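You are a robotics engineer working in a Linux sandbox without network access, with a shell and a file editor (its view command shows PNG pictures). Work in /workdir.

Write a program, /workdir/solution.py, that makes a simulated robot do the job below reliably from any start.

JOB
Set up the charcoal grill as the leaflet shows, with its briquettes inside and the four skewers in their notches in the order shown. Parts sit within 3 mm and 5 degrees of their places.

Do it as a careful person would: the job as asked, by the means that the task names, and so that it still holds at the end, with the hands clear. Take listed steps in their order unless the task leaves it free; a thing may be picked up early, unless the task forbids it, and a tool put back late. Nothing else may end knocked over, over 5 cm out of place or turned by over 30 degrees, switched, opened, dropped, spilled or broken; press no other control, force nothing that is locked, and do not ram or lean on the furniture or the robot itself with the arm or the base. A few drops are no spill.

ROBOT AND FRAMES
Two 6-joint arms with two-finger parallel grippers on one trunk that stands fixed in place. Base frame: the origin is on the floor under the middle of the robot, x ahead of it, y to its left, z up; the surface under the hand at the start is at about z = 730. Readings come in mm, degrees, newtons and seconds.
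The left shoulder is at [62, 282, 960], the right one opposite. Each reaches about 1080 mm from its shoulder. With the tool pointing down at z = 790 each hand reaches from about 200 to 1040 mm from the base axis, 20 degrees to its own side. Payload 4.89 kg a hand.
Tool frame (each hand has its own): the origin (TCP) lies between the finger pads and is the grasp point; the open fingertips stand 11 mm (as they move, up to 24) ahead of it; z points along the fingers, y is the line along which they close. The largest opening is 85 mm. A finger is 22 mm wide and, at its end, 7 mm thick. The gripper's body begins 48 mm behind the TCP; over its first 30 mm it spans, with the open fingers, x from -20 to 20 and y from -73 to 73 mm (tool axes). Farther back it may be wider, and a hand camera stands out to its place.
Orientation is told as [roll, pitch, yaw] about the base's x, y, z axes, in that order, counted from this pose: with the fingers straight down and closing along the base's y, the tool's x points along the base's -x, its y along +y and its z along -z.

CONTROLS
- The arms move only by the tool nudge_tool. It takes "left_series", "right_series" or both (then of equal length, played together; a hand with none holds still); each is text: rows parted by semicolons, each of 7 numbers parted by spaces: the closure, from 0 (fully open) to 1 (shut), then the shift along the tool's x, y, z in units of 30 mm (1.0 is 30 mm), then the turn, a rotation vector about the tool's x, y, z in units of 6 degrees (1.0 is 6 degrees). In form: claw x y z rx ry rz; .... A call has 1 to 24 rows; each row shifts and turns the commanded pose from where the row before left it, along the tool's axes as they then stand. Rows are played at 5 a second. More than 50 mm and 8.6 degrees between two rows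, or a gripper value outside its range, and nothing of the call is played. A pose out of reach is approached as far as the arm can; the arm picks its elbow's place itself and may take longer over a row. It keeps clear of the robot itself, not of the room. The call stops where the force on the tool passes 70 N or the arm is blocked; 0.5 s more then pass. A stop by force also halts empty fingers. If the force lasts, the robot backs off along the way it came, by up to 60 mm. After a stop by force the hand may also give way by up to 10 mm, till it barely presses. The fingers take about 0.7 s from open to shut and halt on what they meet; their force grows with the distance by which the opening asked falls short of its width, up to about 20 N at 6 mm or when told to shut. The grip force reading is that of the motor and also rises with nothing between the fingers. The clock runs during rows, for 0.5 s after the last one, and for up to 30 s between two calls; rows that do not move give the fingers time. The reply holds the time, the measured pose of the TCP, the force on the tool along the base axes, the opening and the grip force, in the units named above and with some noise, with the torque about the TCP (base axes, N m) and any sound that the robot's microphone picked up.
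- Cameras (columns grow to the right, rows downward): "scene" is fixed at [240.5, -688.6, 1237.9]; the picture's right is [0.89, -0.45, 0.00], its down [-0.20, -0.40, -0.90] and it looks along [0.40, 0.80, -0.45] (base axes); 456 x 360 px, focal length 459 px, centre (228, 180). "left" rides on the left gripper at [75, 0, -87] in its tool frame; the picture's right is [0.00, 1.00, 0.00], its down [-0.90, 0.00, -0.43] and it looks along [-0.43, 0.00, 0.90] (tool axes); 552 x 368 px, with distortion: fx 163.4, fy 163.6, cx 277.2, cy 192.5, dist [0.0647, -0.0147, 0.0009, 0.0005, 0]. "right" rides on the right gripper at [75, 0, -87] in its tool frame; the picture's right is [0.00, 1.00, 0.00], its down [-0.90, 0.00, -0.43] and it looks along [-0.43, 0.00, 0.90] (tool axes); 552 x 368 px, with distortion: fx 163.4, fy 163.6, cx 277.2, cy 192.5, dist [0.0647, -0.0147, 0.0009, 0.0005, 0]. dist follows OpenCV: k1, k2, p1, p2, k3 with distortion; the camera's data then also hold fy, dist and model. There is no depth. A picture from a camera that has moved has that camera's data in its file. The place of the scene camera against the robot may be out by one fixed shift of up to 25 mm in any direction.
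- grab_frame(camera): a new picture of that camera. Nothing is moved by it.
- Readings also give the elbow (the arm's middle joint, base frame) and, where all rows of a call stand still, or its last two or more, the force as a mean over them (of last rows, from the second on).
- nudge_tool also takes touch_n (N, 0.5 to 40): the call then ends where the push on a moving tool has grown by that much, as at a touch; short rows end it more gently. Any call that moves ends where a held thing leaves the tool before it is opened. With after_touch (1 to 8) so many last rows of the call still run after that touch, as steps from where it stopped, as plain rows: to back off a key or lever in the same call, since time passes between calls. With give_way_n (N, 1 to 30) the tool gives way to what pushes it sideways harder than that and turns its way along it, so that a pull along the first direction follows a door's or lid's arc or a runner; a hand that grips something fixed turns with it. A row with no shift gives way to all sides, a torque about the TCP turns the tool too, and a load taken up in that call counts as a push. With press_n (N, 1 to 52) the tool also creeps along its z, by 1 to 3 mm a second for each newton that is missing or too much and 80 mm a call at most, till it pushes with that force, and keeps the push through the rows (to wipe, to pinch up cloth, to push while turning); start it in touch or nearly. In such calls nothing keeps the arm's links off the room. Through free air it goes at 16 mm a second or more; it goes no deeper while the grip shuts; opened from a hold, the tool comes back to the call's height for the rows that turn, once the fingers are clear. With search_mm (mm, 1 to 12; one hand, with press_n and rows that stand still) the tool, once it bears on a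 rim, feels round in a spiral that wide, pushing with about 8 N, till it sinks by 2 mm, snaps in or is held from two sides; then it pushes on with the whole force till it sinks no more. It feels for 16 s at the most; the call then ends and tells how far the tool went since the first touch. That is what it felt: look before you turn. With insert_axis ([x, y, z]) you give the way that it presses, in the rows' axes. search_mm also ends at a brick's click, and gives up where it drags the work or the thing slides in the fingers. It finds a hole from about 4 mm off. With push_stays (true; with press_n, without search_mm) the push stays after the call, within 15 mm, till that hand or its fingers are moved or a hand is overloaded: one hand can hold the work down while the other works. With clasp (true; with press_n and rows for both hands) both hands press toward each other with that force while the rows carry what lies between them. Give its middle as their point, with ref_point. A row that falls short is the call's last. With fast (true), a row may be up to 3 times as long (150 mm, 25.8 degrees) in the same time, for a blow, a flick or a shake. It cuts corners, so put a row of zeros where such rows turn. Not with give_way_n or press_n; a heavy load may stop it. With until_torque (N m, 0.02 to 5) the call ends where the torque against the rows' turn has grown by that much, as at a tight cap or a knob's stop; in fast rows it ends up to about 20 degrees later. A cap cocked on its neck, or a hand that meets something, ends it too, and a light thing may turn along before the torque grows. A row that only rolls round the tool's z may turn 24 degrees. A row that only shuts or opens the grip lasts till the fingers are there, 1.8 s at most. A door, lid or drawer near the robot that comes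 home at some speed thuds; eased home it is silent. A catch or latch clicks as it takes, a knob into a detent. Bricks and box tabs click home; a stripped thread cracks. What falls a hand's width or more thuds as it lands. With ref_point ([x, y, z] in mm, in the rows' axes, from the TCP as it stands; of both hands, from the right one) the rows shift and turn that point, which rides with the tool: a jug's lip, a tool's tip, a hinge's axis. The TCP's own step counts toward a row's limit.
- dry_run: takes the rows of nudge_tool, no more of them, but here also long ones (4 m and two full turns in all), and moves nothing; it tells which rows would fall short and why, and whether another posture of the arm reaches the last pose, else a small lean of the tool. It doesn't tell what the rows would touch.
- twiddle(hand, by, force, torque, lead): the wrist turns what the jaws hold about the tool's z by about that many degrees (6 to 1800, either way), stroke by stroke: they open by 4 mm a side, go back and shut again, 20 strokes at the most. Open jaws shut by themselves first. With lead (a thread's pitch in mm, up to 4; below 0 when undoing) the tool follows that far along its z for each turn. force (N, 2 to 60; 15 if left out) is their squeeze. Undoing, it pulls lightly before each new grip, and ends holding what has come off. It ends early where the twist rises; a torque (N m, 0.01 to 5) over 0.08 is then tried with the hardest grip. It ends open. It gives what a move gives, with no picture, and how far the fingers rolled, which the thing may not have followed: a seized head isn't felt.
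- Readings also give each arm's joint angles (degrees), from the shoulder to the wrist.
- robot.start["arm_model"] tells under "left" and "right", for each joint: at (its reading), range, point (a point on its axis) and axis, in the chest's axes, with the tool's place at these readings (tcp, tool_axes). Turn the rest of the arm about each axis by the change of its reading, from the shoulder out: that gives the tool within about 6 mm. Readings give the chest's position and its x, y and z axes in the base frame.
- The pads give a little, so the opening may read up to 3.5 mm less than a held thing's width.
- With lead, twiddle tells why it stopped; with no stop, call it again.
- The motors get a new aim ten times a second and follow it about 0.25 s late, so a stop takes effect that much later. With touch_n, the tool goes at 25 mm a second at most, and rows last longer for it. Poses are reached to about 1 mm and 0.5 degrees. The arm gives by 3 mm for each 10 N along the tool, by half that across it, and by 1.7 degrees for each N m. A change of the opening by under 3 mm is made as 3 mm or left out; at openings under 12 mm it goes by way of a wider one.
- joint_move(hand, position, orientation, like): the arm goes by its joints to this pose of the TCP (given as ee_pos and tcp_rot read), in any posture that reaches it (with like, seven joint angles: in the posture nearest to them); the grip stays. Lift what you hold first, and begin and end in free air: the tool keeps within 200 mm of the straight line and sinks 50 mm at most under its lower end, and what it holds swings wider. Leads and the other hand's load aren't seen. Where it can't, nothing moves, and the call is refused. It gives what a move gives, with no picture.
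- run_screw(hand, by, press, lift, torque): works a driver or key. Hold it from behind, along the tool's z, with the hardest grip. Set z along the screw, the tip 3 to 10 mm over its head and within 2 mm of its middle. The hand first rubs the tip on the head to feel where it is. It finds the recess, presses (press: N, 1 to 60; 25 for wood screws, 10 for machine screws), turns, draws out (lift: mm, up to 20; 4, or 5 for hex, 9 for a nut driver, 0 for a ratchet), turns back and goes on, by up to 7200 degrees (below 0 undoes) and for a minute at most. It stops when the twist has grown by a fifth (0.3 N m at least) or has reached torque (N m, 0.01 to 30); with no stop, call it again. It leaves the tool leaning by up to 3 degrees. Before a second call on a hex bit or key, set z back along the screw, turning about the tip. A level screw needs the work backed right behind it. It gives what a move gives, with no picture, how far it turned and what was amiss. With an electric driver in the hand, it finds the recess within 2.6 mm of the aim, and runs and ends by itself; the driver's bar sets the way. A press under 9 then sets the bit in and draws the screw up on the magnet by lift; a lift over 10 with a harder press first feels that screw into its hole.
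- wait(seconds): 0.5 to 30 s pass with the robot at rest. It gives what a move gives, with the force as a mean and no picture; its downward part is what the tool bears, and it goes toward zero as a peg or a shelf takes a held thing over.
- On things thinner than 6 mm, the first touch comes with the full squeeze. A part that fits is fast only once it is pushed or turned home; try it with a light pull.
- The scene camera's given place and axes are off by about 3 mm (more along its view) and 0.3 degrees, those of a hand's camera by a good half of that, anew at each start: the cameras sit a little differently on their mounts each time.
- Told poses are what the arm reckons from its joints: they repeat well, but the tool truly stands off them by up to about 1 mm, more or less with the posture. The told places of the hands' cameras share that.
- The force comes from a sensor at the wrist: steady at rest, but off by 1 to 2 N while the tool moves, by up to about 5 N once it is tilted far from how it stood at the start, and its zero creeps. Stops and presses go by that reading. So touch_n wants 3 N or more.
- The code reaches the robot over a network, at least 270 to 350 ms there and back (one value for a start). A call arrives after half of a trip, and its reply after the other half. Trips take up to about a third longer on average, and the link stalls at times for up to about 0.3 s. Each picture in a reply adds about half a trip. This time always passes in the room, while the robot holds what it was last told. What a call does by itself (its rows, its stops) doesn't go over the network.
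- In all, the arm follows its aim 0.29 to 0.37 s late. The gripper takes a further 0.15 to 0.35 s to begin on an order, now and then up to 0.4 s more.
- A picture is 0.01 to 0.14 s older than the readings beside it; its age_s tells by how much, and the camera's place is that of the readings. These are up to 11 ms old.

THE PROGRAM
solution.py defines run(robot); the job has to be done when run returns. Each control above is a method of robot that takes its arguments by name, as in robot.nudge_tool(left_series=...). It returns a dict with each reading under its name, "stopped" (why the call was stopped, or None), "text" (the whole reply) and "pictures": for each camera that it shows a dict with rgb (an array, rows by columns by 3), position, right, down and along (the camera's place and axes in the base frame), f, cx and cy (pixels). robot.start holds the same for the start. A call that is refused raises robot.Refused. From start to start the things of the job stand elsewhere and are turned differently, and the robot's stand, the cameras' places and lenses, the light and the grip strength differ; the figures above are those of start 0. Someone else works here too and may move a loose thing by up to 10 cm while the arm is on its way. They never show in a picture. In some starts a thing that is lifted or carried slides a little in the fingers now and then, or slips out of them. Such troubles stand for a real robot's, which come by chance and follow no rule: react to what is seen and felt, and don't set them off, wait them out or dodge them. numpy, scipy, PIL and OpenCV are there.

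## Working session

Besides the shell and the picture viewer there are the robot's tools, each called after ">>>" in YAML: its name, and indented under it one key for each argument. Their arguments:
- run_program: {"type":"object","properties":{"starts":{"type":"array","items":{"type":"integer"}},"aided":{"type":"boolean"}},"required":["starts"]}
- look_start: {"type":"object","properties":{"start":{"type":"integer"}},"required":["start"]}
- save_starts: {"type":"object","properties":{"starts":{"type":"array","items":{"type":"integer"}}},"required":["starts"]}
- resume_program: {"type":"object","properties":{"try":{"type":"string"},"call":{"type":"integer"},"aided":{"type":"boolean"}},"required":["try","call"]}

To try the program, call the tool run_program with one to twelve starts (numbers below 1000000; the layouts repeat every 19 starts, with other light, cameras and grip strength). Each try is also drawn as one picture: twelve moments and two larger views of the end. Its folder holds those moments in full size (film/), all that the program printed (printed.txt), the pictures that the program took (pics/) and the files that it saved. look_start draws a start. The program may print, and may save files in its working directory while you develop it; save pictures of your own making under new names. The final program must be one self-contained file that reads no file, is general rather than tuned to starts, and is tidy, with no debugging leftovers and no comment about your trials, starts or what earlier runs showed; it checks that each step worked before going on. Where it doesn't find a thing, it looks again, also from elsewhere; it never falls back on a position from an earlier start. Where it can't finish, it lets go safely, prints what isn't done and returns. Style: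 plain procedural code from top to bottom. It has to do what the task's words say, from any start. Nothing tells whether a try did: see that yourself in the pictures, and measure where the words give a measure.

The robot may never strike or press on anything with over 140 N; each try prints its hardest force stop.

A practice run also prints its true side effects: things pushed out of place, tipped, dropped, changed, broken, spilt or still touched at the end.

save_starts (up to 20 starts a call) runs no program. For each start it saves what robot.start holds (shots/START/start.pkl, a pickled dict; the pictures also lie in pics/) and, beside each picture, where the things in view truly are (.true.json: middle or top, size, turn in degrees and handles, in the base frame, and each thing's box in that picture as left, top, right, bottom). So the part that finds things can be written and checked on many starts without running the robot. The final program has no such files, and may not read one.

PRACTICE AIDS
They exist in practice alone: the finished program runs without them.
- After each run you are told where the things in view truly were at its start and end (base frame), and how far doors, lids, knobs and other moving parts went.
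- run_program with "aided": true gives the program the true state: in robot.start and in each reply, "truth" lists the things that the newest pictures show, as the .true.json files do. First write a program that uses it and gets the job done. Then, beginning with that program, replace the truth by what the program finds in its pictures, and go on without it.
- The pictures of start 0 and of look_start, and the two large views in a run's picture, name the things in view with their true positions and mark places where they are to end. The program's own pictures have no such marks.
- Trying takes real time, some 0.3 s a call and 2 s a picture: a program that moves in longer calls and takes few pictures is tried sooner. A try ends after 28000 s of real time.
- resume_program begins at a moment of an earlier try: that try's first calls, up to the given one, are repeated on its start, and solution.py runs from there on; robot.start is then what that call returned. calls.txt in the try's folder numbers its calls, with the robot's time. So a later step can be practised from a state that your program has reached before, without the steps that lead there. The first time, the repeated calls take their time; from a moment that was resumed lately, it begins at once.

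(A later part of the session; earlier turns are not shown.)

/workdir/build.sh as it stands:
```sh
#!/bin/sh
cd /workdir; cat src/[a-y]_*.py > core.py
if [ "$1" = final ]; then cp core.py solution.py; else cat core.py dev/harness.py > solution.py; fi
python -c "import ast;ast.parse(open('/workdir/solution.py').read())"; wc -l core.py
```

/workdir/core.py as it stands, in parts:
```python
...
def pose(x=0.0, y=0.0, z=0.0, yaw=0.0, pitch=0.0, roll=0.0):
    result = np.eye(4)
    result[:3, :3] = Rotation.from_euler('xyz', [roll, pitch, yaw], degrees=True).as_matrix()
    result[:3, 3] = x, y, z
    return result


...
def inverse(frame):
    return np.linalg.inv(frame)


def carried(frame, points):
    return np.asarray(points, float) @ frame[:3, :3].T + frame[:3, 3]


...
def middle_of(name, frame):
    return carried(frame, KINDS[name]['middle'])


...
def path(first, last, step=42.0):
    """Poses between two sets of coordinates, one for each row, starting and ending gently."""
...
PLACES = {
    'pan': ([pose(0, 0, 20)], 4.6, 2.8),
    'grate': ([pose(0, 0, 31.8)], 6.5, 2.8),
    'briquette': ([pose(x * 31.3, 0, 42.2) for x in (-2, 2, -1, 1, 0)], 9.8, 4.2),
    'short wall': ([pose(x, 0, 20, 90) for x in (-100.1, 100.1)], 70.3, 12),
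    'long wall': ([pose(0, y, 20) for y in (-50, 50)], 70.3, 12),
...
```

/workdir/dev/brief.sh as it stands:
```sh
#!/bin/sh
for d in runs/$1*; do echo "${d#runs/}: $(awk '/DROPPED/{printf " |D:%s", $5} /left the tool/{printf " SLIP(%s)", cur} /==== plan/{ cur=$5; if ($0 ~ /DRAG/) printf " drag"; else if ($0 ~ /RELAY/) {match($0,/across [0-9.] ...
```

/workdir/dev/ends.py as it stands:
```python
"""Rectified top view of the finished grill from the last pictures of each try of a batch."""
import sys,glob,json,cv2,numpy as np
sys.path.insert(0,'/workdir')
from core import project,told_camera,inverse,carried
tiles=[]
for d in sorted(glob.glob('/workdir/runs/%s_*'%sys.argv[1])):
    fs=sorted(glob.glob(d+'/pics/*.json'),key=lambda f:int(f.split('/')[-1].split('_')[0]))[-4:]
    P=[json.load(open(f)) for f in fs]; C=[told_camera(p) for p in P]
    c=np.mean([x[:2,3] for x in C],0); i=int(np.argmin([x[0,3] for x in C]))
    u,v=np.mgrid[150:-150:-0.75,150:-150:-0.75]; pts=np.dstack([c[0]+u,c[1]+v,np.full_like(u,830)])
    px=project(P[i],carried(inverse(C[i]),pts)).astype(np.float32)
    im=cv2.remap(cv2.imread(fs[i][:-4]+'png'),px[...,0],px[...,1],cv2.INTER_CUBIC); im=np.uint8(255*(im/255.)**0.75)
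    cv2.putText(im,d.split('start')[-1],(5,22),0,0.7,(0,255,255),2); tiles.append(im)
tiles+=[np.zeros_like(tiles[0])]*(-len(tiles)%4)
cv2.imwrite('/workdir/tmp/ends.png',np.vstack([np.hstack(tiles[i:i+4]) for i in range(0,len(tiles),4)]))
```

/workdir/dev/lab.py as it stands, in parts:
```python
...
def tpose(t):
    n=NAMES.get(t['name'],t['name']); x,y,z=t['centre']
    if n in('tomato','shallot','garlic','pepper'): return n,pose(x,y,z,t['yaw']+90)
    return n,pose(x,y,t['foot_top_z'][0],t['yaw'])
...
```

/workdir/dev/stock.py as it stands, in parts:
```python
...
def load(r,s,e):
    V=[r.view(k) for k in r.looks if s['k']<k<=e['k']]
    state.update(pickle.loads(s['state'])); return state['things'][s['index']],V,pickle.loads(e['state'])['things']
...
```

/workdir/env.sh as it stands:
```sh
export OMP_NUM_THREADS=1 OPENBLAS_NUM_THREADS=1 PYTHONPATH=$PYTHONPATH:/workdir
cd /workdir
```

>>> run_program:
  starts: [824,825,826,827,828,829,830,831,832,833,834,835]
  aided: true

```text
start 824: the program ran to its end; ended at 963 s after 441 calls; force stops 0; side effects: none; picture: runs/032_start824/film.png
truly, at the start (base frame, mm): grill base middle [573.0, 115.0, 781.0], turned -121.0 degrees; ash pan middle [547.0, 395.0, 739.0], turned 82.0 degrees; fire grate middle [666.0, 347.0, 740.0], turned -90.0 degrees; charcoal briquette middle [824.0, 368.0, 742.0], turned 60.0 degrees; charcoal briquette middle [827.0, 471.0, 742.0], turned -98.0 degrees; charcoal briquette middle [864.0, 266.0, 742.0], turned -33.0 degrees; charcoal briquette middle [783.0, 541.0, 742.0], turned 126.0 degrees; charcoal briquette middle [709.0, 509.0, 742.0], turned 29.0 degrees; long clay wall middle [821.0, 95.0, 773.0], turned -93.0 degrees; short clay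 wall middle [784.0, 157.0, 773.0], turned -93.0 degrees; long clay wall middle [861.0, 93.0, 773.0], turned -93.0 degrees; short clay wall middle [778.0, 37.0, 773.0], turned -93.0 degrees; notched rail middle [731.0, -125.0, 739.0], turned -90.0 degrees; notched rail middle [819.0, -161.0, 739.0], turned 110.0 degrees; tomato skewer middle [602.0, -232.0, 758.0], turned -98.0 degrees; shallot skewer middle [619.0, -110.0, 758.0], turned -98.0 degrees
truly, at the end (base frame, mm): grill base middle [573.0, 115.0, 781.0], turned -121.0 degrees; ash pan middle [572.0, 115.0, 759.0], turned 59.0 degrees; fire grate middle [573.0, 115.0, 772.0], turned -122.0 degrees; charcoal briquette middle [605.0, 169.0, 784.0], turned 58.0 degrees; charcoal briquette middle [590.0, 142.0, 784.0], turned -121.0 degrees; charcoal briquette middle [541.0, 62.0, 784.0], turned -121.0 degrees; charcoal briquette middle [573.0, 115.0, 784.0], turned 59.0 degrees; charcoal briquette middle [557.0, 88.0, 784.0], turned 59.0 degrees; long clay wall middle [616.0, 90.0, 785.0], turned -121.0 degrees; short clay wall middle [625.0, 201.0, 785.0], turned -31.0 degrees; long clay wall middle [531.0, 142.0, 785.0], turned -121.0 degrees; short clay wall middle [521.0, 30.0, 785.0], turned -31.0 degrees; notched rail middle [616.0, 90.0, 829.0], turned -121.0 degrees; notched rail middle [530.0, 141.0, 829.0], turned 59.0 degrees; tomato skewer middle [607.0, 172.0, 829.0], turned -121.0 degrees; shallot skewer middle [585.0, 134.0, 829.0], turned -121.0 degrees

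start 825: the program ran to its end; ended at 888 s after 433 calls; force stops 0; side effects: none; picture: runs/032_start825/film.png
truly, at the start (base frame, mm): grill base middle [516.0, 102.0, 781.0], turned -85.0 degrees; ash pan middle [383.0, 406.0, 739.0], turned -82.0 degrees; fire grate middle [496.0, 344.0, 740.0], turned -90.0 degrees; charcoal briquette middle [390.0, 115.0, 742.0], turned -70.0 degrees; charcoal briquette middle [770.0, 450.0, 742.0], turned 46.0 degrees; charcoal briquette middle [549.0, 494.0, 742.0], turned 36.0 degrees; charcoal briquette middle [629.0, 473.0, 742.0], turned -134.0 degrees; charcoal briquette middle [586.0, 308.0, 742.0], turned 147.0 degrees; long clay wall middle [708.0, 109.0, 773.0], turned -72.0 degrees; short clay wall middle [652.0, 155.0, 773.0], turned -72.0 degrees; long clay wall middle [746.0, 122.0, 773.0], turned -72.0 degrees; short clay wall middle [688.0, 40.0, 773.0], turned -72.0 degrees; notched rail middle [596.0, -183.0, 739.0], turned -78.0 degrees; notched rail middle [700.0, -182.0, 739.0], turned 104.0 degrees; tomato skewer middle [423.0, -208.0, 758.0], turned -87.0 degrees; shallot skewer middle [416.0, -84.0, 758.0], turned -87.0 degrees
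truly, at the end (base frame, mm): grill base middle [516.0, 102.0, 781.0], turned -85.0 degrees; ash pan middle [517.0, 101.0, 759.0], turned -85.0 degrees; fire grate middle [516.0, 102.0, 772.0], turned -85.0 degrees; charcoal briquette middle [522.0, 39.0, 784.0], turned -85.0 degrees; charcoal briquette middle [513.0, 133.0, 784.0], turned 95.0 degrees; charcoal briquette middle [517.0, 101.0, 784.0], turned -85.0 degrees; charcoal briquette middle [511.0, 163.0, 784.0], turned -85.0 degrees; charcoal briquette middle [519.0, 71.0, 784.0], turned 95.0 degrees; long clay wall middle [466.0, 98.0, 785.0], turned -85.0 degrees; short clay wall middle [507.0, 202.0, 785.0], turned 5.0 degrees; long clay wall middle [566.0, 107.0, 785.0], turned -85.0 degrees; short clay wall middle [525.0, 1.0, 785.0], turned 5.0 degrees; notched rail middle [467.0, 98.0, 829.0], turned -85.0 degrees; notched rail middle [566.0, 106.0, 829.0], turned 95.0 degrees; tomato skewer middle [510.0, 168.0, 829.0], turned -85.0 degrees; shallot skewer middle [515.0, 124.0, 829.0], turned -85.0 degrees

start 826: the program ran to its end; ended at 1199 s after 514 calls; force stops 0; side effects: none; picture: runs/032_start826/film.png
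truly, at the start (base frame, mm): grill base middle [514.0, 174.0, 781.0], turned -94.0 degrees; ash pan middle [453.0, 400.0, 739.0], turned 94.0 degrees; fire grate middle [573.0, 402.0, 740.0], turned -91.0 degrees; charcoal briquette middle [705.0, 314.0, 742.0], turned -135.0 degrees; charcoal briquette middle [845.0, 415.0, 742.0], turned -122.0 degrees; charcoal briquette middle [656.0, 408.0, 742.0], turned -147.0 degrees; charcoal briquette middle [733.0, 458.0, 742.0], turned 170.0 degrees; charcoal briquette middle [729.0, 573.0, 742.0], turned -114.0 degrees; long clay wall middle [707.0, 136.0, 773.0], turned -82.0 degrees; short clay wall middle [658.0, 190.0, 773.0], turned -82.0 degrees; long clay wall middle [746.0, 142.0, 773.0], turned -82.0 degrees; short clay wall middle [676.0, 71.0, 773.0], turned -82.0 degrees; notched rail middle [738.0, -167.0, 739.0], turned -100.0 degrees; notched rail middle [675.0, -175.0, 739.0], turned 93.0 degrees; tomato skewer middle [487.0, -171.0, 758.0], turned -105.0 degrees; shallot skewer middle [519.0, -51.0, 758.0], turned -105.0 degrees
truly, at the end (base frame, mm): grill base middle [514.0, 174.0, 781.0], turned -94.0 degrees; ash pan middle [514.0, 174.0, 759.0], turned 86.0 degrees; fire grate middle [515.0, 175.0, 772.0], turned -94.0 degrees; charcoal briquette middle [519.0, 236.0, 784.0], turned -93.0 degrees; charcoal briquette middle [514.0, 174.0, 784.0], turned -93.0 degrees; charcoal briquette middle [517.0, 206.0, 784.0], turned -94.0 degrees; charcoal briquette middle [510.0, 111.0, 784.0], turned 87.0 degrees; charcoal briquette middle [512.0, 143.0, 784.0], turned -94.0 degrees; long clay wall middle [565.0, 171.0, 785.0], turned -94.0 degrees; short clay wall middle [520.0, 274.0, 785.0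], turned -4.0 degrees; long clay wall middle [465.0, 178.0, 785.0], turned -94.0 degrees; short clay wall middle [508.0, 74.0, 785.0], turned -4.0 degrees; notched rail middle [565.0, 171.0, 829.0], turned -94.0 degrees; notched rail middle [465.0, 177.0, 829.0], turned 86.0 degrees; tomato skewer middle [519.0, 240.0, 829.0], turned -92.0 degrees; shallot skewer middle [516.0, 196.0, 829.0], turned -93.0 degrees

start 827: the program ran to its end; ended at 1018 s after 460 calls; force stops 0; side effects: none; picture: runs/032_start827/film.png
truly, at the start (base frame, mm): grill base middle [618.0, 103.0, 781.0], turned -91.0 degrees; ash pan middle [511.0, 380.0, 739.0], turned 105.0 degrees; fire grate middle [696.0, 342.0, 740.0], turned -127.0 degrees; charcoal briquette middle [840.0, 431.0, 742.0], turned 142.0 degrees; charcoal briquette middle [893.0, 55.0, 742.0], turned 70.0 degrees; charcoal briquette middle [744.0, 535.0, 742.0], turned -134.0 degrees; charcoal briquette middle [620.0, 527.0, 742.0], turned -148.0 degrees; charcoal briquette middle [843.0, 346.0, 742.0], turned -102.0 degrees; long clay wall middle [777.0, 94.0, 773.0], turned -92.0 degrees; short clay wall middle [739.0, 155.0, 773.0], turned -92.0 degrees; long clay wall middle [817.0, 92.0, 773.0], turned -92.0 degrees; short clay wall middle [735.0, 35.0, 773.0], turned -92.0 degrees; notched rail middle [726.0, -190.0, 739.0], turned -109.0 degrees; notched rail middle [822.0, -217.0, 739.0], turned -102.0 degrees; tomato skewer middle [548.0, -194.0, 758.0], turned -86.0 degrees; shallot skewer middle [539.0, -70.0, 758.0], turned -86.0 degrees
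truly, at the end (base frame, mm): grill base middle [618.0, 103.0, 781.0], turned -91.0 degrees; ash pan middle [619.0, 103.0, 759.0], turned 89.0 degrees; fire grate middle [618.0, 103.0, 772.0], turned -91.0 degrees; charcoal briquette middle [617.0, 72.0, 784.0], turned 89.0 degrees; charcoal briquette middle [618.0, 104.0, 784.0], turned 89.0 degrees; charcoal briquette middle [619.0, 134.0, 784.0], turned -91.0 degrees; charcoal briquette middle [616.0, 39.0, 784.0], turned 89.0 degrees; charcoal briquette middle [619.0, 165.0, 784.0], turned -91.0 degrees; long clay wall middle [668.0, 102.0, 785.0], turned -91.0 degrees; short clay wall middle [617.0, 2.0, 785.0], turned 179.0 degrees; long clay wall middle [568.0, 104.0, 785.0], turned -91.0 degrees; short clay wall middle [619.0, 203.0, 785.0], turned -1.0 degrees; notched rail middle [668.0, 101.0, 829.0], turned -92.0 degrees; notched rail middle [568.0, 104.0, 829.0], turned -92.0 degrees; tomato skewer middle [620.0, 168.0, 829.0], turned -91.0 degrees; shallot skewer middle [619.0, 124.0, 829.0], turned -91.0 degrees

start 828: the program ran to its end; ended at 962 s after 442 calls; force stops 0; side effects: none; picture: runs/032_start828/film.png
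truly, at the start (base frame, mm): grill base middle [522.0, 157.0, 781.0], turned -95.0 degrees; ash pan middle [434.0, 373.0, 739.0], turned 33.0 degrees; fire grate middle [578.0, 381.0, 740.0], turned -90.0 degrees; charcoal briquette middle [690.0, 484.0, 742.0], turned -6.0 degrees; charcoal briquette middle [705.0, 368.0, 742.0], turned -50.0 degrees; charcoal briquette middle [485.0, 524.0, 742.0], turned -155.0 degrees; charcoal briquette middle [621.0, 592.0, 742.0], turned 165.0 degrees; charcoal briquette middle [791.0, 495.0, 742.0], turned -136.0 degrees; long clay wall middle [675.0, 160.0, 773.0], turned -90.0 degrees; short clay wall middle [635.0, 220.0, 773.0], turned -90.0 degrees; long clay wall middle [715.0, 160.0, 773.0], turned -90.0 degrees; short clay wall middle [635.0, 100.0, 773.0], turned -90.0 degrees; notched rail middle [615.0, -117.0, 739.0], turned -86.0 degrees; notched rail middle [693.0, -75.0, 739.0], turned -75.0 degrees; tomato skewer middle [497.0, -157.0, 758.0], turned -89.0 degrees; shallot skewer middle [494.0, -33.0, 758.0], turned -89.0 degrees
truly, at the end (base frame, mm): grill base middle [522.0, 157.0, 781.0], turned -95.0 degrees; ash pan middle [522.0, 157.0, 759.0], turned 85.0 degrees; fire grate middle [522.0, 157.0, 772.0], turned -94.0 degrees; charcoal briquette middle [521.0, 128.0, 784.0], turned -95.0 degrees; charcoal briquette middle [517.0, 95.0, 784.0], turned -95.0 degrees; charcoal briquette middle [522.0, 157.0, 784.0], turned 85.0 degrees; charcoal briquette middle [524.0, 188.0, 784.0], turned 86.0 degrees; charcoal briquette middle [528.0, 218.0, 784.0], turned -95.0 degrees; long clay wall middle [573.0, 153.0, 785.0], turned -95.0 degrees; short clay wall middle [514.0, 57.0, 785.0], turned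 175.0 degrees; long clay wall middle [473.0, 161.0, 785.0], turned -95.0 degrees; short clay wall middle [530.0, 257.0, 785.0], turned -4.0 degrees; notched rail middle [572.0, 153.0, 829.0], turned -95.0 degrees; notched rail middle [473.0, 161.0, 829.0], turned -95.0 degrees; tomato skewer middle [528.0, 223.0, 829.0], turned -94.0 degrees; shallot skewer middle [525.0, 179.0, 829.0], turned -94.0 degrees

start 829: the program ran to its end; ended at 954 s after 438 calls; force stops 0; side effects: none; picture: runs/032_start829/film.png
truly, at the start (base frame, mm): grill base middle [528.0, 200.0, 781.0], turned -93.0 degrees; ash pan middle [411.0, 433.0, 739.0], turned -78.0 degrees; fire grate middle [654.0, 440.0, 740.0], turned 1.0 degrees; charcoal briquette middle [419.0, 281.0, 742.0], turned 7.0 degrees; charcoal briquette middle [737.0, 544.0, 742.0], turned -78.0 degrees; charcoal briquette middle [496.0, 571.0, 742.0], turned 160.0 degrees; charcoal briquette middle [766.0, 592.0, 742.0], turned 89.0 degrees; charcoal briquette middle [594.0, 555.0, 742.0], turned -65.0 degrees; long clay wall middle [675.0, 210.0, 773.0], turned -90.0 degrees; short clay wall middle [635.0, 270.0, 773.0], turned -90.0 degrees; long clay wall middle [715.0, 210.0, 773.0], turned -90.0 degrees; short clay wall middle [635.0, 150.0, 773.0], turned -90.0 degrees; notched rail middle [803.0, 61.0, 739.0], turned 88.0 degrees; notched rail middle [723.0, -36.0, 739.0], turned -85.0 degrees; tomato skewer middle [589.0, -130.0, 758.0], turned -93.0 degrees; shallot skewer middle [596.0, -6.0, 758.0], turned -93.0 degrees
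truly, at the end (base frame, mm): grill base middle [528.0, 200.0, 781.0], turned -93.0 degrees; ash pan middle [528.0, 200.0, 759.0], turned -92.0 degrees; fire grate middle [528.0, 201.0, 772.0], turned -93.0 degrees; charcoal briquette middle [530.0, 263.0, 784.0], turned 87.0 degrees; charcoal briquette middle [528.0, 200.0, 784.0], turned -93.0 degrees; charcoal briquette middle [525.0, 138.0, 784.0], turned 87.0 degrees; charcoal briquette middle [526.0, 170.0, 784.0], turned 87.0 degrees; charcoal briquette middle [529.0, 232.0, 784.0], turned -92.0 degrees; long clay wall middle [578.0, 198.0, 785.0], turned -93.0 degrees; short clay wall middle [523.0, 101.0, 785.0], turned 177.0 degrees; long clay wall middle [478.0, 204.0, 785.0], turned -93.0 degrees; short clay wall middle [532.0, 301.0, 785.0], turned -3.0 degrees; notched rail middle [478.0, 203.0, 829.0], turned 87.0 degrees; notched rail middle [578.0, 198.0, 829.0], turned -93.0 degrees; tomato skewer middle [532.0, 266.0, 829.0], turned -93.0 degrees; shallot skewer middle [529.0, 222.0, 829.0], turned -92.0 degrees

start 830: the program ran to its end; ended at 967 s after 439 calls; force stops 0; side effects: none; picture: runs/032_start830/film.png
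truly, at the start (base frame, mm): grill base middle [613.0, 122.0, 781.0], turned -91.0 degrees; ash pan middle [541.0, 299.0, 739.0], turned -177.0 degrees; fire grate middle [659.0, 463.0, 740.0], turned 175.0 degrees; charcoal briquette middle [496.0, 208.0, 742.0], turned -81.0 degrees; charcoal briquette middle [883.0, 511.0, 742.0], turned 119.0 degrees; charcoal briquette middle [755.0, 316.0, 742.0], turned 59.0 degrees; charcoal briquette middle [884.0, 321.0, 742.0], turned 164.0 degrees; charcoal briquette middle [678.0, 302.0, 742.0], turned -120.0 degrees; long clay wall middle [805.0, 95.0, 773.0], turned -87.0 degrees; short clay wall middle [761.0, 152.0, 773.0], turned -87.0 degrees; long clay wall middle [845.0, 97.0, 773.0], turned -87.0 degrees; short clay wall middle [769.0, 32.0, 773.0], turned -87.0 degrees; notched rail middle [742.0, -183.0, 739.0], turned -87.0 degrees; notched rail middle [816.0, -227.0, 739.0], turned -98.0 degrees; tomato skewer middle [563.0, -192.0, 758.0], turned -96.0 degrees; shallot skewer middle [577.0, -68.0, 758.0], turned -96.0 degrees
truly, at the end (base frame, mm): grill base middle [613.0, 122.0, 781.0], turned -91.0 degrees; ash pan middle [614.0, 122.0, 759.0], turned 89.0 degrees; fire grate middle [613.0, 121.0, 772.0], turned 90.0 degrees; charcoal briquette middle [612.0, 91.0, 784.0], turned -91.0 degrees; charcoal briquette middle [613.0, 121.0, 784.0], turned 90.0 degrees; charcoal briquette middle [614.0, 154.0, 784.0], turned 89.0 degrees; charcoal briquette middle [612.0, 58.0, 784.0], turned 89.0 degrees; charcoal briquette middle [613.0, 183.0, 784.0], turned -91.0 degrees; long clay wall middle [562.0, 123.0, 785.0], turned -91.0 degrees; short clay wall middle [613.0, 222.0, 785.0], turned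 0.0 degrees; long clay wall middle [663.0, 121.0, 785.0], turned -91.0 degrees; short clay wall middle [611.0, 21.0, 785.0], turned -1.0 degrees; notched rail middle [662.0, 122.0, 829.0], turned -91.0 degrees; notched rail middle [563.0, 123.0, 829.0], turned -91.0 degrees; tomato skewer middle [615.0, 187.0, 829.0], turned -91.0 degrees; shallot skewer middle [614.0, 143.0, 829.0], turned -91.0 degrees

start 831: the program ran to its end; ended at 1027 s after 459 calls; force stops 0; side effects: none; picture: runs/032_start831/film.png
truly, at the start (base frame, mm): grill base middle [501.0, 163.0, 781.0], turned -93.0 degrees; ash pan middle [401.0, 444.0, 739.0], turned -100.0 degrees; fire grate middle [565.0, 399.0, 740.0], turned -89.0 degrees; charcoal briquette middle [758.0, 188.0, 742.0], turned 143.0 degrees; charcoal briquette middle [665.0, 457.0, 742.0], turned 15.0 degrees; charcoal briquette middle [553.0, 539.0, 742.0], turned 164.0 degrees; charcoal briquette middle [710.0, 355.0, 742.0], turned 152.0 degrees; charcoal briquette middle [737.0, 478.0, 742.0], turned -117.0 degrees; long clay wall middle [656.0, 171.0, 773.0], turned -91.0 degrees; short clay wall middle [617.0, 232.0, 773.0], turned -91.0 degrees; long clay wall middle [696.0, 171.0, 773.0], turned -91.0 degrees; short clay wall middle [616.0, 112.0, 773.0], turned -91.0 degrees; notched rail middle [632.0, -137.0, 739.0], turned -89.0 degrees; notched rail middle [729.0, -113.0, 739.0], turned -72.0 degrees; tomato skewer middle [475.0, -170.0, 758.0], turned -69.0 degrees; shallot skewer middle [430.0, -55.0, 758.0], turned -69.0 degrees
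truly, at the end (base frame, mm): grill base middle [501.0, 163.0, 781.0], turned -93.0 degrees; ash pan middle [500.0, 164.0, 759.0], turned -93.0 degrees; fire grate middle [501.0, 163.0, 772.0], turned -94.0 degrees; charcoal briquette middle [497.0, 100.0, 784.0], turned 86.0 degrees; charcoal briquette middle [501.0, 163.0, 784.0], turned -93.0 degrees; charcoal briquette middle [502.0, 194.0, 784.0], turned 87.0 degrees; charcoal briquette middle [499.0, 131.0, 784.0], turned 87.0 degrees; charcoal briquette middle [504.0, 227.0, 784.0], turned -93.0 degrees; long clay wall middle [551.0, 160.0, 785.0], turned -93.0 degrees; short clay wall middle [494.0, 63.0, 785.0], turned 177.0 degrees; long clay wall middle [451.0, 166.0, 785.0], turned -93.0 degrees; short clay wall middle [506.0, 263.0, 785.0], turned -3.0 degrees; notched rail middle [451.0, 166.0, 829.0], turned -94.0 degrees; notched rail middle [551.0, 160.0, 829.0], turned -94.0 degrees; tomato skewer middle [505.0, 229.0, 829.0], turned -94.0 degrees; shallot skewer middle [503.0, 185.0, 829.0], turned -94.0 degrees

start 832: the program ran to its end; ended at 970 s after 461 calls; force stops 0; side effects: none; picture: runs/032_start832/film.png
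truly, at the start (base frame, mm): grill base middle [586.0, 317.0, 781.0], turned -87.0 degrees; ash pan middle [545.0, 554.0, 739.0], turned -77.0 degrees; fire grate middle [697.0, 542.0, 740.0], turned -102.0 degrees; charcoal briquette middle [801.0, 496.0, 742.0], turned 86.0 degrees; charcoal briquette middle [725.0, 724.0, 742.0], turned 133.0 degrees; charcoal briquette middle [868.0, 538.0, 742.0], turned -12.0 degrees; charcoal briquette middle [594.0, 719.0, 742.0], turned -61.0 degrees; charcoal briquette middle [900.0, 700.0, 742.0], turned 167.0 degrees; long clay wall middle [761.0, 287.0, 773.0], turned -94.0 degrees; short clay wall middle [725.0, 350.0, 773.0], turned -94.0 degrees; long clay wall middle [801.0, 284.0, 773.0], turned -94.0 degrees; short clay wall middle [717.0, 230.0, 773.0], turned -94.0 degrees; notched rail middle [846.0, -5.0, 739.0], turned 168.0 degrees; notched rail middle [869.0, 176.0, 739.0], turned 93.0 degrees; tomato skewer middle [573.0, 23.0, 758.0], turned -93.0 degrees; shallot skewer middle [580.0, 147.0, 758.0], turned -93.0 degrees
truly, at the end (base frame, mm): grill base middle [586.0, 317.0, 781.0], turned -87.0 degrees; ash pan middle [587.0, 318.0, 759.0], turned -87.0 degrees; fire grate middle [587.0, 317.0, 772.0], turned -87.0 degrees; charcoal briquette middle [583.0, 380.0, 784.0], turned 93.0 degrees; charcoal briquette middle [587.0, 286.0, 784.0], turned 93.0 degrees; charcoal briquette middle [589.0, 255.0, 784.0], turned -88.0 degrees; charcoal briquette middle [584.0, 349.0, 784.0], turned -87.0 degrees; charcoal briquette middle [586.0, 317.0, 784.0], turned 92.0 degrees; long clay wall middle [636.0, 319.0, 785.0], turned -87.0 degrees; short clay wall middle [590.0, 217.0, 785.0], turned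 -177.0 degrees; long clay wall middle [535.0, 315.0, 785.0], turned -88.0 degrees; short clay wall middle [580.0, 418.0, 785.0], turned 3.0 degrees; notched rail middle [536.0, 316.0, 829.0], turned -87.0 degrees; notched rail middle [636.0, 320.0, 829.0], turned 92.0 degrees; tomato skewer middle [583.0, 384.0, 829.0], turned -87.0 degrees; shallot skewer middle [585.0, 339.0, 829.0], turned -87.0 degrees

start 833: the program ran to its end; ended at 949 s after 426 calls; force stops 0; side effects: none; picture: runs/032_start833/film.png
truly, at the start (base frame, mm): grill base middle [669.0, 100.0, 781.0], turned -89.0 degrees; ash pan middle [610.0, 321.0, 739.0], turned 103.0 degrees; fire grate middle [741.0, 364.0, 740.0], turned -88.0 degrees; charcoal briquette middle [827.0, 403.0, 742.0], turned -47.0 degrees; charcoal briquette middle [897.0, 318.0, 742.0], turned -173.0 degrees; charcoal briquette middle [624.0, 495.0, 742.0], turned 134.0 degrees; charcoal briquette middle [930.0, 504.0, 742.0], turned 91.0 degrees; charcoal briquette middle [829.0, 480.0, 742.0], turned -78.0 degrees; long clay wall middle [831.0, 95.0, 773.0], turned -94.0 degrees; short clay wall middle [795.0, 158.0, 773.0], turned -94.0 degrees; long clay wall middle [871.0, 92.0, 773.0], turned -94.0 degrees; short clay wall middle [787.0, 38.0, 773.0], turned -94.0 degrees; notched rail middle [777.0, -193.0, 739.0], turned -89.0 degrees; notched rail middle [958.0, -159.0, 739.0], turned -74.0 degrees; tomato skewer middle [641.0, -227.0, 758.0], turned -73.0 degrees; shallot skewer middle [604.0, -108.0, 758.0], turned -73.0 degrees
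truly, at the end (base frame, mm): grill base middle [669.0, 100.0, 781.0], turned -89.0 degrees; ash pan middle [670.0, 100.0, 759.0], turned 91.0 degrees; fire grate middle [669.0, 100.0, 772.0], turned -89.0 degrees; charcoal briquette middle [670.0, 69.0, 784.0], turned -89.0 degrees; charcoal briquette middle [671.0, 36.0, 784.0], turned 91.0 degrees; charcoal briquette middle [670.0, 100.0, 784.0], turned 91.0 degrees; charcoal briquette middle [669.0, 130.0, 784.0], turned 90.0 degrees; charcoal briquette middle [669.0, 163.0, 784.0], turned -89.0 degrees; long clay wall middle [720.0, 100.0, 785.0], turned -89.0 degrees; short clay wall middle [667.0, 200.0, 785.0], turned 1.0 degrees; long clay wall middle [620.0, 99.0, 785.0], turned -89.0 degrees; short clay wall middle [672.0, 0.0, 785.0], turned -179.0 degrees; notched rail middle [719.0, 100.0, 829.0], turned -89.0 degrees; notched rail middle [620.0, 99.0, 829.0], turned -89.0 degrees; tomato skewer middle [668.0, 166.0, 829.0], turned -89.0 degrees; shallot skewer middle [670.0, 122.0, 829.0], turned -89.0 degrees

start 834: the program ran to its end; ended at 1063 s after 475 calls; force stops 0; side effects: none; picture: runs/032_start834/film.png
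truly, at the start (base frame, mm): grill base middle [670.0, 107.0, 781.0], turned -89.0 degrees; ash pan middle [597.0, 405.0, 739.0], turned 75.0 degrees; fire grate middle [803.0, 499.0, 740.0], turned 151.0 degrees; charcoal briquette middle [710.0, 341.0, 742.0], turned -71.0 degrees; charcoal briquette middle [817.0, 326.0, 742.0], turned -126.0 degrees; charcoal briquette middle [700.0, 265.0, 742.0], turned -108.0 degrees; charcoal briquette middle [886.0, 350.0, 742.0], turned -174.0 degrees; charcoal briquette middle [916.0, 168.0, 742.0], turned -176.0 degrees; long clay wall middle [825.0, 110.0, 773.0], turned -90.0 degrees; short clay wall middle [785.0, 170.0, 773.0], turned -90.0 degrees; long clay wall middle [865.0, 110.0, 773.0], turned -90.0 degrees; short clay wall middle [785.0, 50.0, 773.0], turned -90.0 degrees; notched rail middle [785.0, -145.0, 739.0], turned -90.0 degrees; notched rail middle [852.0, -174.0, 739.0], turned -84.0 degrees; tomato skewer middle [671.0, -193.0, 758.0], turned -92.0 degrees; shallot skewer middle [675.0, -69.0, 758.0], turned -92.0 degrees
truly, at the end (base frame, mm): grill base middle [670.0, 107.0, 781.0], turned -89.0 degrees; ash pan middle [669.0, 107.0, 759.0], turned 91.0 degrees; fire grate middle [670.0, 107.0, 772.0], turned 92.0 degrees; charcoal briquette middle [669.0, 138.0, 784.0], turned -88.0 degrees; charcoal briquette middle [669.0, 107.0, 784.0], turned -88.0 degrees; charcoal briquette middle [668.0, 170.0, 784.0], turned -89.0 degrees; charcoal briquette middle [671.0, 75.0, 784.0], turned 91.0 degrees; charcoal briquette middle [671.0, 45.0, 784.0], turned 91.0 degrees; long clay wall middle [720.0, 109.0, 785.0], turned -88.0 degrees; short clay wall middle [673.0, 7.0, 785.0], turned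 -179.0 degrees; long clay wall middle [620.0, 106.0, 785.0], turned -88.0 degrees; short clay wall middle [666.0, 207.0, 785.0], turned 1.0 degrees; notched rail middle [719.0, 108.0, 829.0], turned -88.0 degrees; notched rail middle [620.0, 106.0, 829.0], turned -88.0 degrees; tomato skewer middle [668.0, 173.0, 829.0], turned -88.0 degrees; shallot skewer middle [669.0, 129.0, 829.0], turned -88.0 degrees

start 835: the program ran to its end; ended at 1122 s after 502 calls; force stops 0; side effects: none; picture: runs/032_start835/film.png
truly, at the start (base frame, mm): grill base middle [655.0, 216.0, 781.0], turned -77.0 degrees; ash pan middle [605.0, 445.0, 739.0], turned -90.0 degrees; fire grate middle [773.0, 473.0, 740.0], turned -115.0 degrees; charcoal briquette middle [515.0, 401.0, 742.0], turned 95.0 degrees; charcoal briquette middle [893.0, 452.0, 742.0], turned 47.0 degrees; charcoal briquette middle [536.0, 584.0, 742.0], turned -27.0 degrees; charcoal briquette middle [608.0, 607.0, 742.0], turned -67.0 degrees; charcoal briquette middle [820.0, 642.0, 742.0], turned -146.0 degrees; long clay wall middle [859.0, 199.0, 773.0], turned -100.0 degrees; short clay wall middle [831.0, 266.0, 773.0], turned -100.0 degrees; long clay wall middle [899.0, 192.0, 773.0], turned -100.0 degrees; short clay wall middle [809.0, 147.0, 773.0], turned -100.0 degrees; notched rail middle [768.0, -55.0, 739.0], turned -85.0 degrees; notched rail middle [880.0, -86.0, 739.0], turned -103.0 degrees; tomato skewer middle [596.0, -116.0, 758.0], turned -96.0 degrees; shallot skewer middle [609.0, 7.0, 758.0], turned -96.0 degrees
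truly, at the end (base frame, mm): grill base middle [655.0, 216.0, 781.0], turned -77.0 degrees; ash pan middle [656.0, 215.0, 759.0], turned -77.0 degrees; fire grate middle [654.0, 216.0, 772.0], turned -77.0 degrees; charcoal briquette middle [641.0, 276.0, 784.0], turned 103.0 degrees; charcoal briquette middle [647.0, 247.0, 784.0], turned 103.0 degrees; charcoal briquette middle [662.0, 185.0, 784.0], turned -77.0 degrees; charcoal briquette middle [654.0, 216.0, 784.0], turned -77.0 degrees; charcoal briquette middle [669.0, 154.0, 784.0], turned 103.0 degrees; long clay wall middle [704.0, 226.0, 785.0], turned -77.0 degrees; short clay wall middle [632.0, 313.0, 785.0], turned -167.0 degrees; long clay wall middle [606.0, 204.0, 785.0], turned -77.0 degrees; short clay wall middle [678.0, 118.0, 785.0], turned -167.0 degrees; notched rail middle [606.0, 204.0, 829.0], turned -77.0 degrees; notched rail middle [703.0, 227.0, 829.0], turned -77.0 degrees; tomato skewer middle [640.0, 280.0, 829.0], turned -75.0 degrees; shallot skewer middle [650.0, 236.0, 829.0], turned -77.0 degrees
```

```bash
cd /workdir && . ./env.sh && sh dev/brief.sh 032 && cat > dev/acc.py <<'E'
"""True offsets of the fitted parts from their places at the end of harness tries."""
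from dev.rl import *
import collections
E=collections.defaultdict(list)
for d in sys.argv[1:]:
    log=pickle.load(open(d+'/log.pkl','rb'))['log']; T=next((e[2]['truth'] for e in log[::-1] if e[2].get('truth')),None)
    if not T: continue
    B=[t for t in T if NAMES.get(t['name'])=='base']
    if not B: continue
    b=tpose(B[0])[1]
    if b[1,0]<0: b=b@pose(yaw=180)
    for t in T:
        n=NAMES.get(t['name'])
        if n not in PLACES: continue
        c=carried(inverse(b),t['centre']); pl=min(PLACES[n][0],key=lambda p:np.linalg.norm(middle_of(n,p)-c))
        e=(c-middle_of(n,pl))@pl[:3,:3]
        if np.linalg.norm(e)<15: E[n].append((np.linalg.norm(e[:2]),*e,os.path.basename(d)))
for n,x in E.items():
    a=np.array([r[:4] for r in x]); print('%-11s'%n,len(x),'dist',np.percentile(a[:,0],[50,90,99,100]),'mean',a[:,1:].mean(0),'sd',a[:,1:].std(0),[(r[4],np.round(r[1:3],1)) for r in sorted(x)[::-1][:3] if r[0]>2.3])
E
python -m dev.acc runs/028_* runs/032_* runs/031_* runs/027_* runs/026_* runs/023_*
```

```text
032_start824:  r27
032_start825: 
032_start826:  H(long) slid(long) H(long) slid(long) H(long)
032_start827:  r27 r27
032_start828:  r27
032_start829:  SLIP(garlic)
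032_start830:  pf(pan)
032_start831:  pf(grate) r27
032_start832:  H(briquette) r27
032_start833: 
032_start834:  H(short) slid(short) SLIP(rail)
032_start835:  r27 pf(briquette) blk(briquette) SLIP(rail)
pan         52 dist [1.   1.41 1.7  2.  ] mean [ 0.14 -0.34  0.05] sd [0.6  0.86 0.  ] []
grate       52 dist [0.   1.   1.41 1.41] mean [ 0.09 -0.07  0.25] sd [0.39 0.54 0.  ] []
briquette   257 dist [0.84 1.56 2.29 2.78] mean [-0.03  0.06  0.1 ] sd [0.81 0.65 0.  ] [('032_start828', array([ 2.3, -1.5])), ('026_start611', array([ 1.3, -2.1])), ('023_start510', array([-2.3, -0.5]))]
long wall   102 dist [0.89 1.49 1.81 2.38] mean [ 0.06 -0.11  0.  ] sd [0.84 0.55 0.  ] [('023_start508', array([-2.4, -0.2]))]
short wall  104 dist [1.   1.75 2.43 2.44] mean [0.29 0.06 0.  ] sd [0.96 0.62 0.  ] [('023_start509', array([ 2.2, -1.1])), ('028_start720', array([ 2.2, -1. ])), ('027_start701', array([ 2.2, -1. ]))]
rail        78 dist [0.62 1.23 1.62 1.62] mean [ 0.06 -0.07 -0.3 ] sd [0.6  0.52 0.  ] []
tomato      39 dist [0.85 1.3  1.85 1.85] mean [ 0.14 -0.03  0.7 ] sd [0.7  0.59 0.  ] []
shallot     39 dist [0.98 1.42 1.83 1.9 ] mean [ 0.4  -0.14  0.7 ] sd [0.69 0.59 0.  ] []
```

```bash
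cd /workdir && . ./env.sh && grep "HELD long\|slid\|plan long\|set_down" runs/032_start826/log.txt | cut -c1-170; echo; grep -n "blocked" runs/032_start835/log.txt; n=$(grep -n "blocked" runs/032_start835/log.txt | head -1 | cut -d: -f1); sed -n "$((n-62)),$((n+12))p" runs/032_start835/log.txt | grep -v "fit briq\| look " | cut -c1-170; python dev/ends.py 032
```

```text
[232 520s] ==== plan long wall [706.9 135.3 737.3 0. 0. -81.6] left across 10 tilts 0 0 to [0. -50. 180.] 2.9
[242 542s]   HELD long wall True d [-0.1 0. 0.1 -0. -0. -0.1] w 9.9 F 31.0 nominal ERR [1.1 -0.4 -0.1] 0.6 tilt 0/0.2
[244 545s]   HELD long wall True d [-0.1 0. -0. -0. -0.1 -0.1] w 9.9 F 31.6 nominal ERR [1.5 0. -0.3] -0.4 tilt 2/2.6
[247 550s]   HELD long wall True d [-0.2 0.1 0.3 -0.1 0.2 -0.2] w 9.9 F 30.7 nominal ERR [1.8 -0.6 -1. ] -0.4 tilt 2/2.6
[257 572s] ==== plan long wall [746.4 141.1 737.3 0. 0. -81.6] left across 10 tilts 0 0 to [0. 50. 180.] 3.0
[267 591s]   HELD long wall True d [-0.1 -0. -0.1 0. -0.1 0. ] w 9.9 F 31.0 nominal ERR [1.1 -0.7 -0.8] 0.3 tilt 0/0.4
[269 596s]   HELD long wall True d [0.7 0.1 -0.1 -0.1 0.1 -0.1] w 9.9 F 30.4 nominal ERR [1.2 -0.3 4.4] -0.2 tilt 2/2.4
[272 601s]   HELD long wall False d [0.7 -0. -0.3 0. -0. 0.2] w 9.9 F 30.9 nominal ERR [1.1 0.1 3.6] 0.3 tilt 2/2.3
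[272 601s]  insert -> slid
[289 653s]  set_down -> None
[289 653s] ==== plan long wall [745. 141. 738.6 -0. -0. -81.9] left across 10 tilts 0 0 to [0. 50. 180.] 3.0
[300 686s]   HELD long wall True d [-0.1 -0. -0.2 0. -0.1 0.1] w 9.9 F 31.2 nominal ERR [1. -0.7 -0.2] -0.1 tilt 0/0.3
[302 690s]   HELD long wall False d [0.6 0.1 -0.2 -0.1 0.1 -0. ] w 9.9 F 31.1 nominal ERR [1.9 -0.1 4.3] 0.3 tilt 2/2.4
[302 690s]  insert -> slid
[319 742s]  set_down -> None
[319 742s] ==== plan long wall [744.9 142.5 738.5 -0. -0.1 -81.7] left across 10 tilts 0 0 to [0. 50. 180.] 3.0
[330 775s]   HELD long wall False d [0.1 0. -0. -0. 0. -0.1] w 9.9 F 30.8 nominal ERR [2.8 -0.3 25. ] -0.3 tilt 0/0.4
[347 825s]  set_down -> None
[347 825s] ==== plan long wall [744.9 143.6 738.5 -0. -0.1 -81.8] left across 10 tilts 0 0 to [0. 50. 180.] 3.0
[358 857s]   HELD long wall True d [0.1 -0. -0.2 0. -0.1 -0.1] w 9.9 F 30.5 nominal ERR [1. -0.3 0.5] 0.5 tilt 0/0.3
[360 861s]   HELD long wall True d [0.1 -0.1 -0.1 0. -0. -0.1] w 9.9 F 30.9 nominal ERR [1.8 -0.6 0.5] 0.5 tilt 2/2.0
[363 866s]   HELD long wall True d [0.2 -0.1 -0.2 0. -0.1 -0.1] w 9.9 F 31.4 nominal ERR [1.6 -0.1 0.2] 0.5 tilt 2/2.4

313:[202 456s]  insert -> blocked
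[176 397s]  locate briquette [821.1 640.7 730. -0. 0. 34.2] 
[176 397s]   judge4 briquette d [-0.6 0.3 0.2 1.9 1.4 1. ] 0.95 0.96 ERR [-1. -1.3 0.5] 0.7 tilt 0/2.3 [815.1 589.8 730.7 1.5 -1.7 35.7]
[176 397s]   judge4 briquette d [0.2 0.7 0.2 2.2 -2.5 -0.6] 0.95 0.96 ERR [-1.1 -1.3 0.8] 0.6 tilt 0/1.9 [814.6 589.4 731.1 1.6 0.9 35.6]
[176 397s]   judge4 briquette d [1.3 -0.1 -0.1 -0.5 -5.2 0.5] 0.94 0.95 ERR [-1.1 -1.4 1. ] 0.7 tilt 0/5.9 [813.9 588.8 731.4 1.4 5.7 35.7]
[176 397s]   judge4 briquette d [0.1 0.3 0.9 2. 0.8 -0.2] 0.79 0.93 ERR [-0.4 -1.5 3.2] 0.2 tilt 0/22.4 [818.1 591.6 733.9 1.1 -22.3 35.2]
[176 397s]   judge4 briquette d [-0.8 -0.7 -2.1 -1.6 3.8 0.9] 0.95 0.96 ERR [-0.9 -1.3 0.2] 0.6 tilt 0/5.6 [815.6 590.4 730.5 1.8 -5.3 35.6]
[176 397s]   judge4 briquette d [-0.8 0.1 -2.5 -0.2 2.4 -1.6] 0.85 0.95 ERR [-1.1 -1.4 0. ] -0.2 tilt 0/14.6 [817. 591.3 730.4 2.2 -14.5 34.8]
[176 397s]   judge4 briquette d [-0.2 -0.2 0. 0. -0. 0.6] 0.98 0.96 ERR [-0.8 -1.5 -0.3] 0.3 tilt 0/0.0 [815.2 589.3 730. 0. -0. 35.3]
[176 397s]   judge4 briquette d [-0.1 0.2 0. 0. -0. -1. ] 0.98 0.96 ERR [-0.8 -1.5 -0.3] 0.3 tilt 0/0.0 [815.2 589.3 730. 0. -0. 35.3]
[176 397s]   judge4 briquette d [0.4 -0.1 0. 0. -0. -0.1] 0.98 0.96 ERR [-0.8 -1.5 -0.3] 0.3 tilt 0/0.0 [815.2 589.3 730. 0. -0. 35.3]
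[176 397s]  LOCATED briquette 1.27 [815.2 589.3 730. 0. -0. 35.3] ERR [-0.8 -1.5 -0.3] 0.3 tilt 0/0.0
[176 397s] !! STOCK -> briquette [815.2 589.3 730. 0. -0. 35.3] ERR [-0.8 -1.5 -0.3] 0.3 tilt 0/0.0
[176 397s]  pick_up -> False
[176 397s] ==== plan briquette [815.2 589.3 730. 0. -0. 35.3] left across 56 tilts 24 24 to [-62.6 0. 180. ] 7.2
[179 411s]   judge1 briquette d [0.2 0.8 0.3 0. -0. 0.3] 1.00 0.97 ERR [-0.6 -0.7 0. ] 0.6 tilt 0/0.0 
[181 414s]   judge1 briquette d [0.3 -0.1 0.1 0. 0. -0.6] 1.00 0.98 ERR [-0.3 -0.8 -0.1] -0.0 tilt 0/0.1 
[186 426s]  pick_up -> True
[187 426s]   HELD briquette True d [-1. -0. -1.6 -0. 0. 0. ] w 56.0 F 31.8 nominal ERR [-1.2 -0.2 2.8] 0.2 tilt 1/0.4
[190 434s]   HELD briquette True d [-0.2 0. -0. -0. 0. 0. ] w 56.0 F 32.2 nominal ERR [0.9 0.8 2.7] -0.3 tilt 0/0.2
[190 434s]     fit base d [-0.2 -1.7 -1. 0. -0.1 -0.1] 0.71 ERR [-1.3 -0.3 -0.4] -0.2 tilt 0/0.1
[193 440s]   HELD briquette True d [-0. 0. -0. 0. 0. -0.] w 56.0 F 32.2 nominal ERR [0.6 1. 4.5] -0.3 tilt 3/0.2
[193 440s]     fit base d [-0.3 0. -1.4 -0. 0. 0.1] 0.83 ERR [-1.6 -0.2 -0.8] -0.1 tilt 0/0.0
[195 442s]    call left {'touch_n': 5} [666.7, 160.6, 806.8] F [0.1, 0.1, 0.9] w 56.0 TOUCH 11 
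[197 447s]   HELD briquette True d [-0. 0. -0. 0. 0. -0.] w 56.0 F 31.5 nominal ERR [1.1 1.1 4. ] -0.3 tilt 3/0.2
[197 447s]     fit base d [0.2 -0.1 -1.4 0. 0. -0. ] 0.82 ERR [-1.4 -0.3 -0.8] -0.1 tilt 0/0.0
[199 449s]   HELD briquette True d [0.1 0. 0.1 0. -0. -0. ] w 56.0 F 31.4 nominal ERR [1.4 0.7 4.9] 0.2 tilt 4/0.3
[199 449s]     fit base d [-0.1 0. -1.3 -0. 0. 0. ] 0.82 ERR [-1.5 -0.3 -0.7] -0.1 tilt 0/0.0
[201 451s]    call left {'touch_n': 7} [666.6, 159.5, 806.9] F [-0.1, -0.2, 0.7] w 56.0 TOUCH 11 
[202 456s]  insert -> blocked
[206 470s]    call left {'touch_n': 6} [810.3, 587.0, 764.8] F [-0.9, 0.3, 1.4] w 56.0 TOUCH 10 
[206 473s]  let go at [331. -240. 6.3 0.1 -0.1 -68. ] F [-0.9, 0.3, 1.4]
[209 480s]  set_down -> None
[209 480s] ==== plan briquette [815.2 590.2 730.2 0.1 0. 35. ] left across 56 tilts 32 32 to [-62.6 0. 180. ] 7.2
[211 483s]   judge1 briquette d [-0.8 0.1 0.1 -0. 0. 0.2] 1.00 0.97 ERR [-1.1 -0.7 -0. ] 0.1 tilt 0/0.0 
[213 486s]   judge1 briquette d [-0. 0.4 -0. -0. 0. -0.2] 1.00 0.97 ERR [-1.1 -0.3 -0.2] -0.0 tilt 0/0.0 
[218 497s]  pick_up -> True
```

View /workdir/tmp/ends.png

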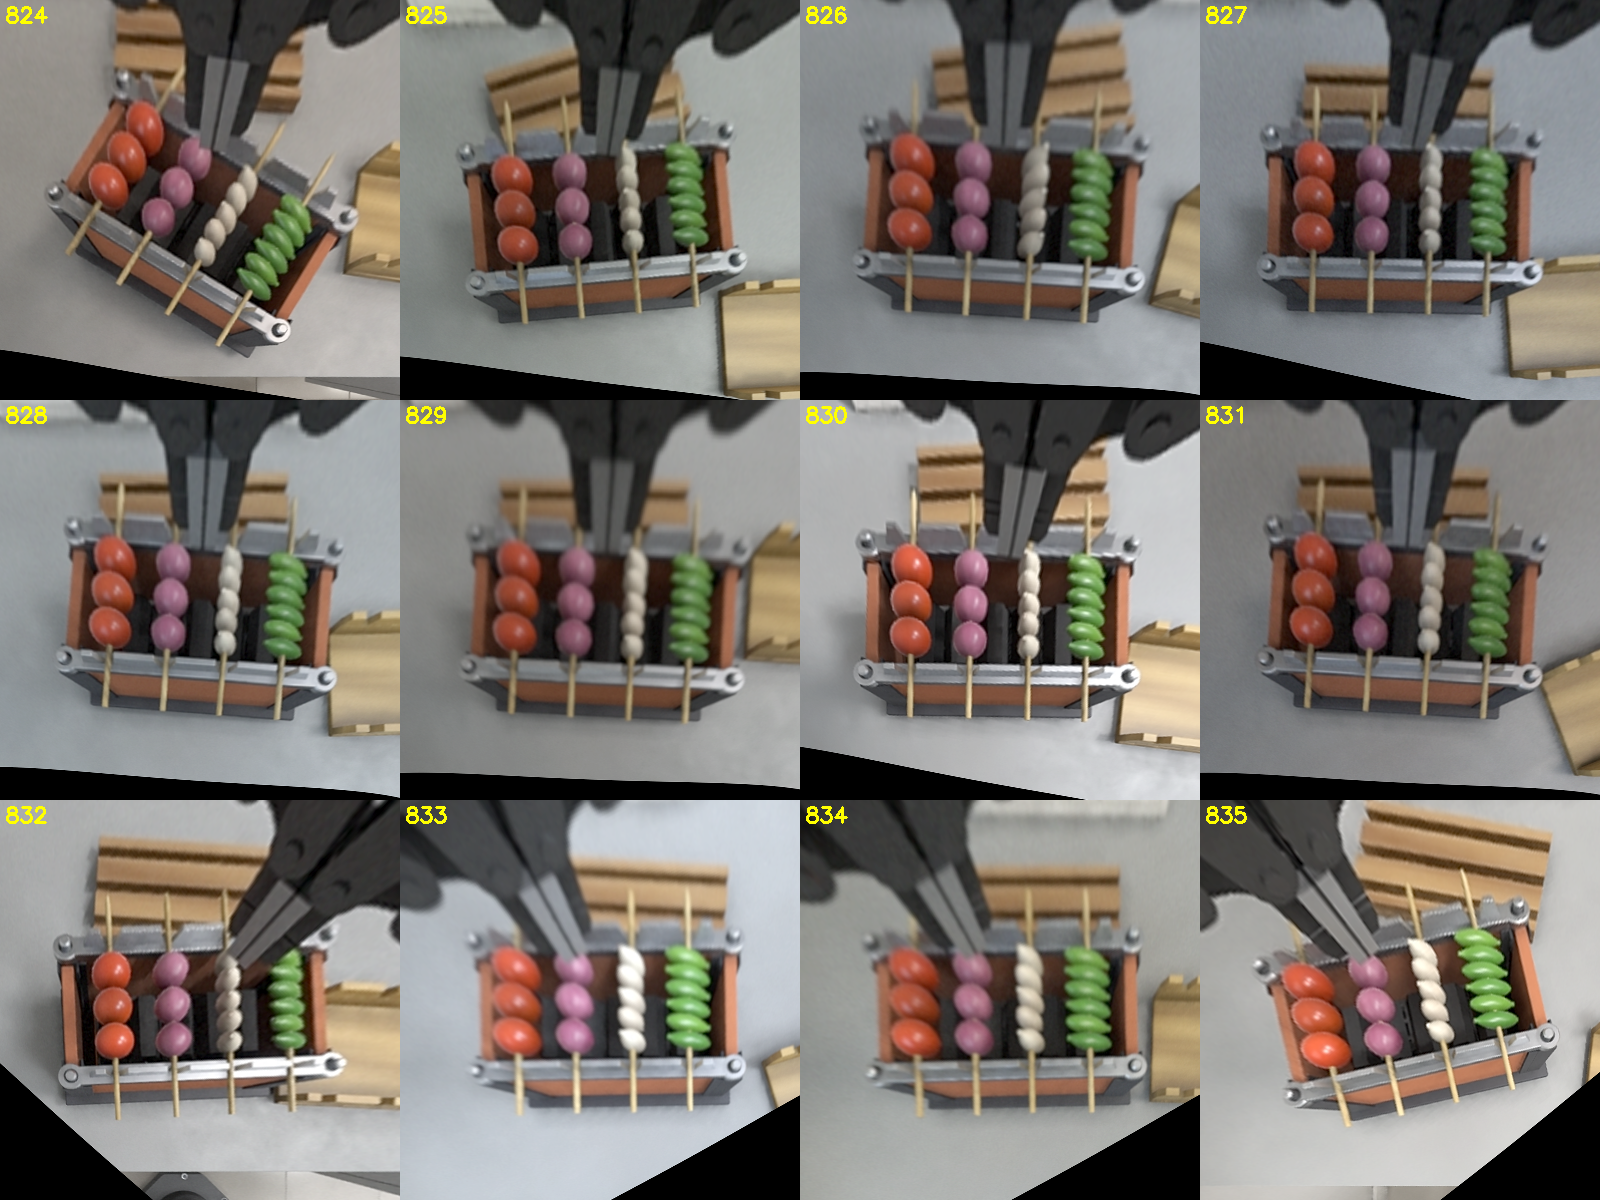

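```bash
cd /workdir && . ./env.sh && ./build.sh && cat >> solution.py <<'E'
_INJECT = ([['pan', 'rail', 'tomato'], ['grate', 'short wall', 'pepper'], ['long wall', 'shallot', 'garlic']], {'short wall': 0.5, 'long wall': 0.5, 'rail': 0.5})
_CALLS = [0, 0, 0, 1, 1, 2, 2, 3]
E
for r in 021 022 023; do grep -h "^_INJECT\|^_CALLS" runs/${r}_*/solution.py | sort -u | cut -c1-200; done
```

```text
1674 core.py
_INJECT = ([('short wall', 'long wall')], {'short wall': 1, 'long wall': 1})
_INJECT = ([('pan', 'grate', 'briquette', 'rail'), ('briquette', 'rail', *SKEWERS), ('pan', 'grate', *SKEWERS)], {'briquette': 0.6, 'pan': 1, 'grate': 1, 'rail': 1, **{n: 1 for n in SKEWERS}})
_INJECT = ([['tomato','shallot','garlic','pepper']], {n: 0.8 for n in SKEWERS})
```

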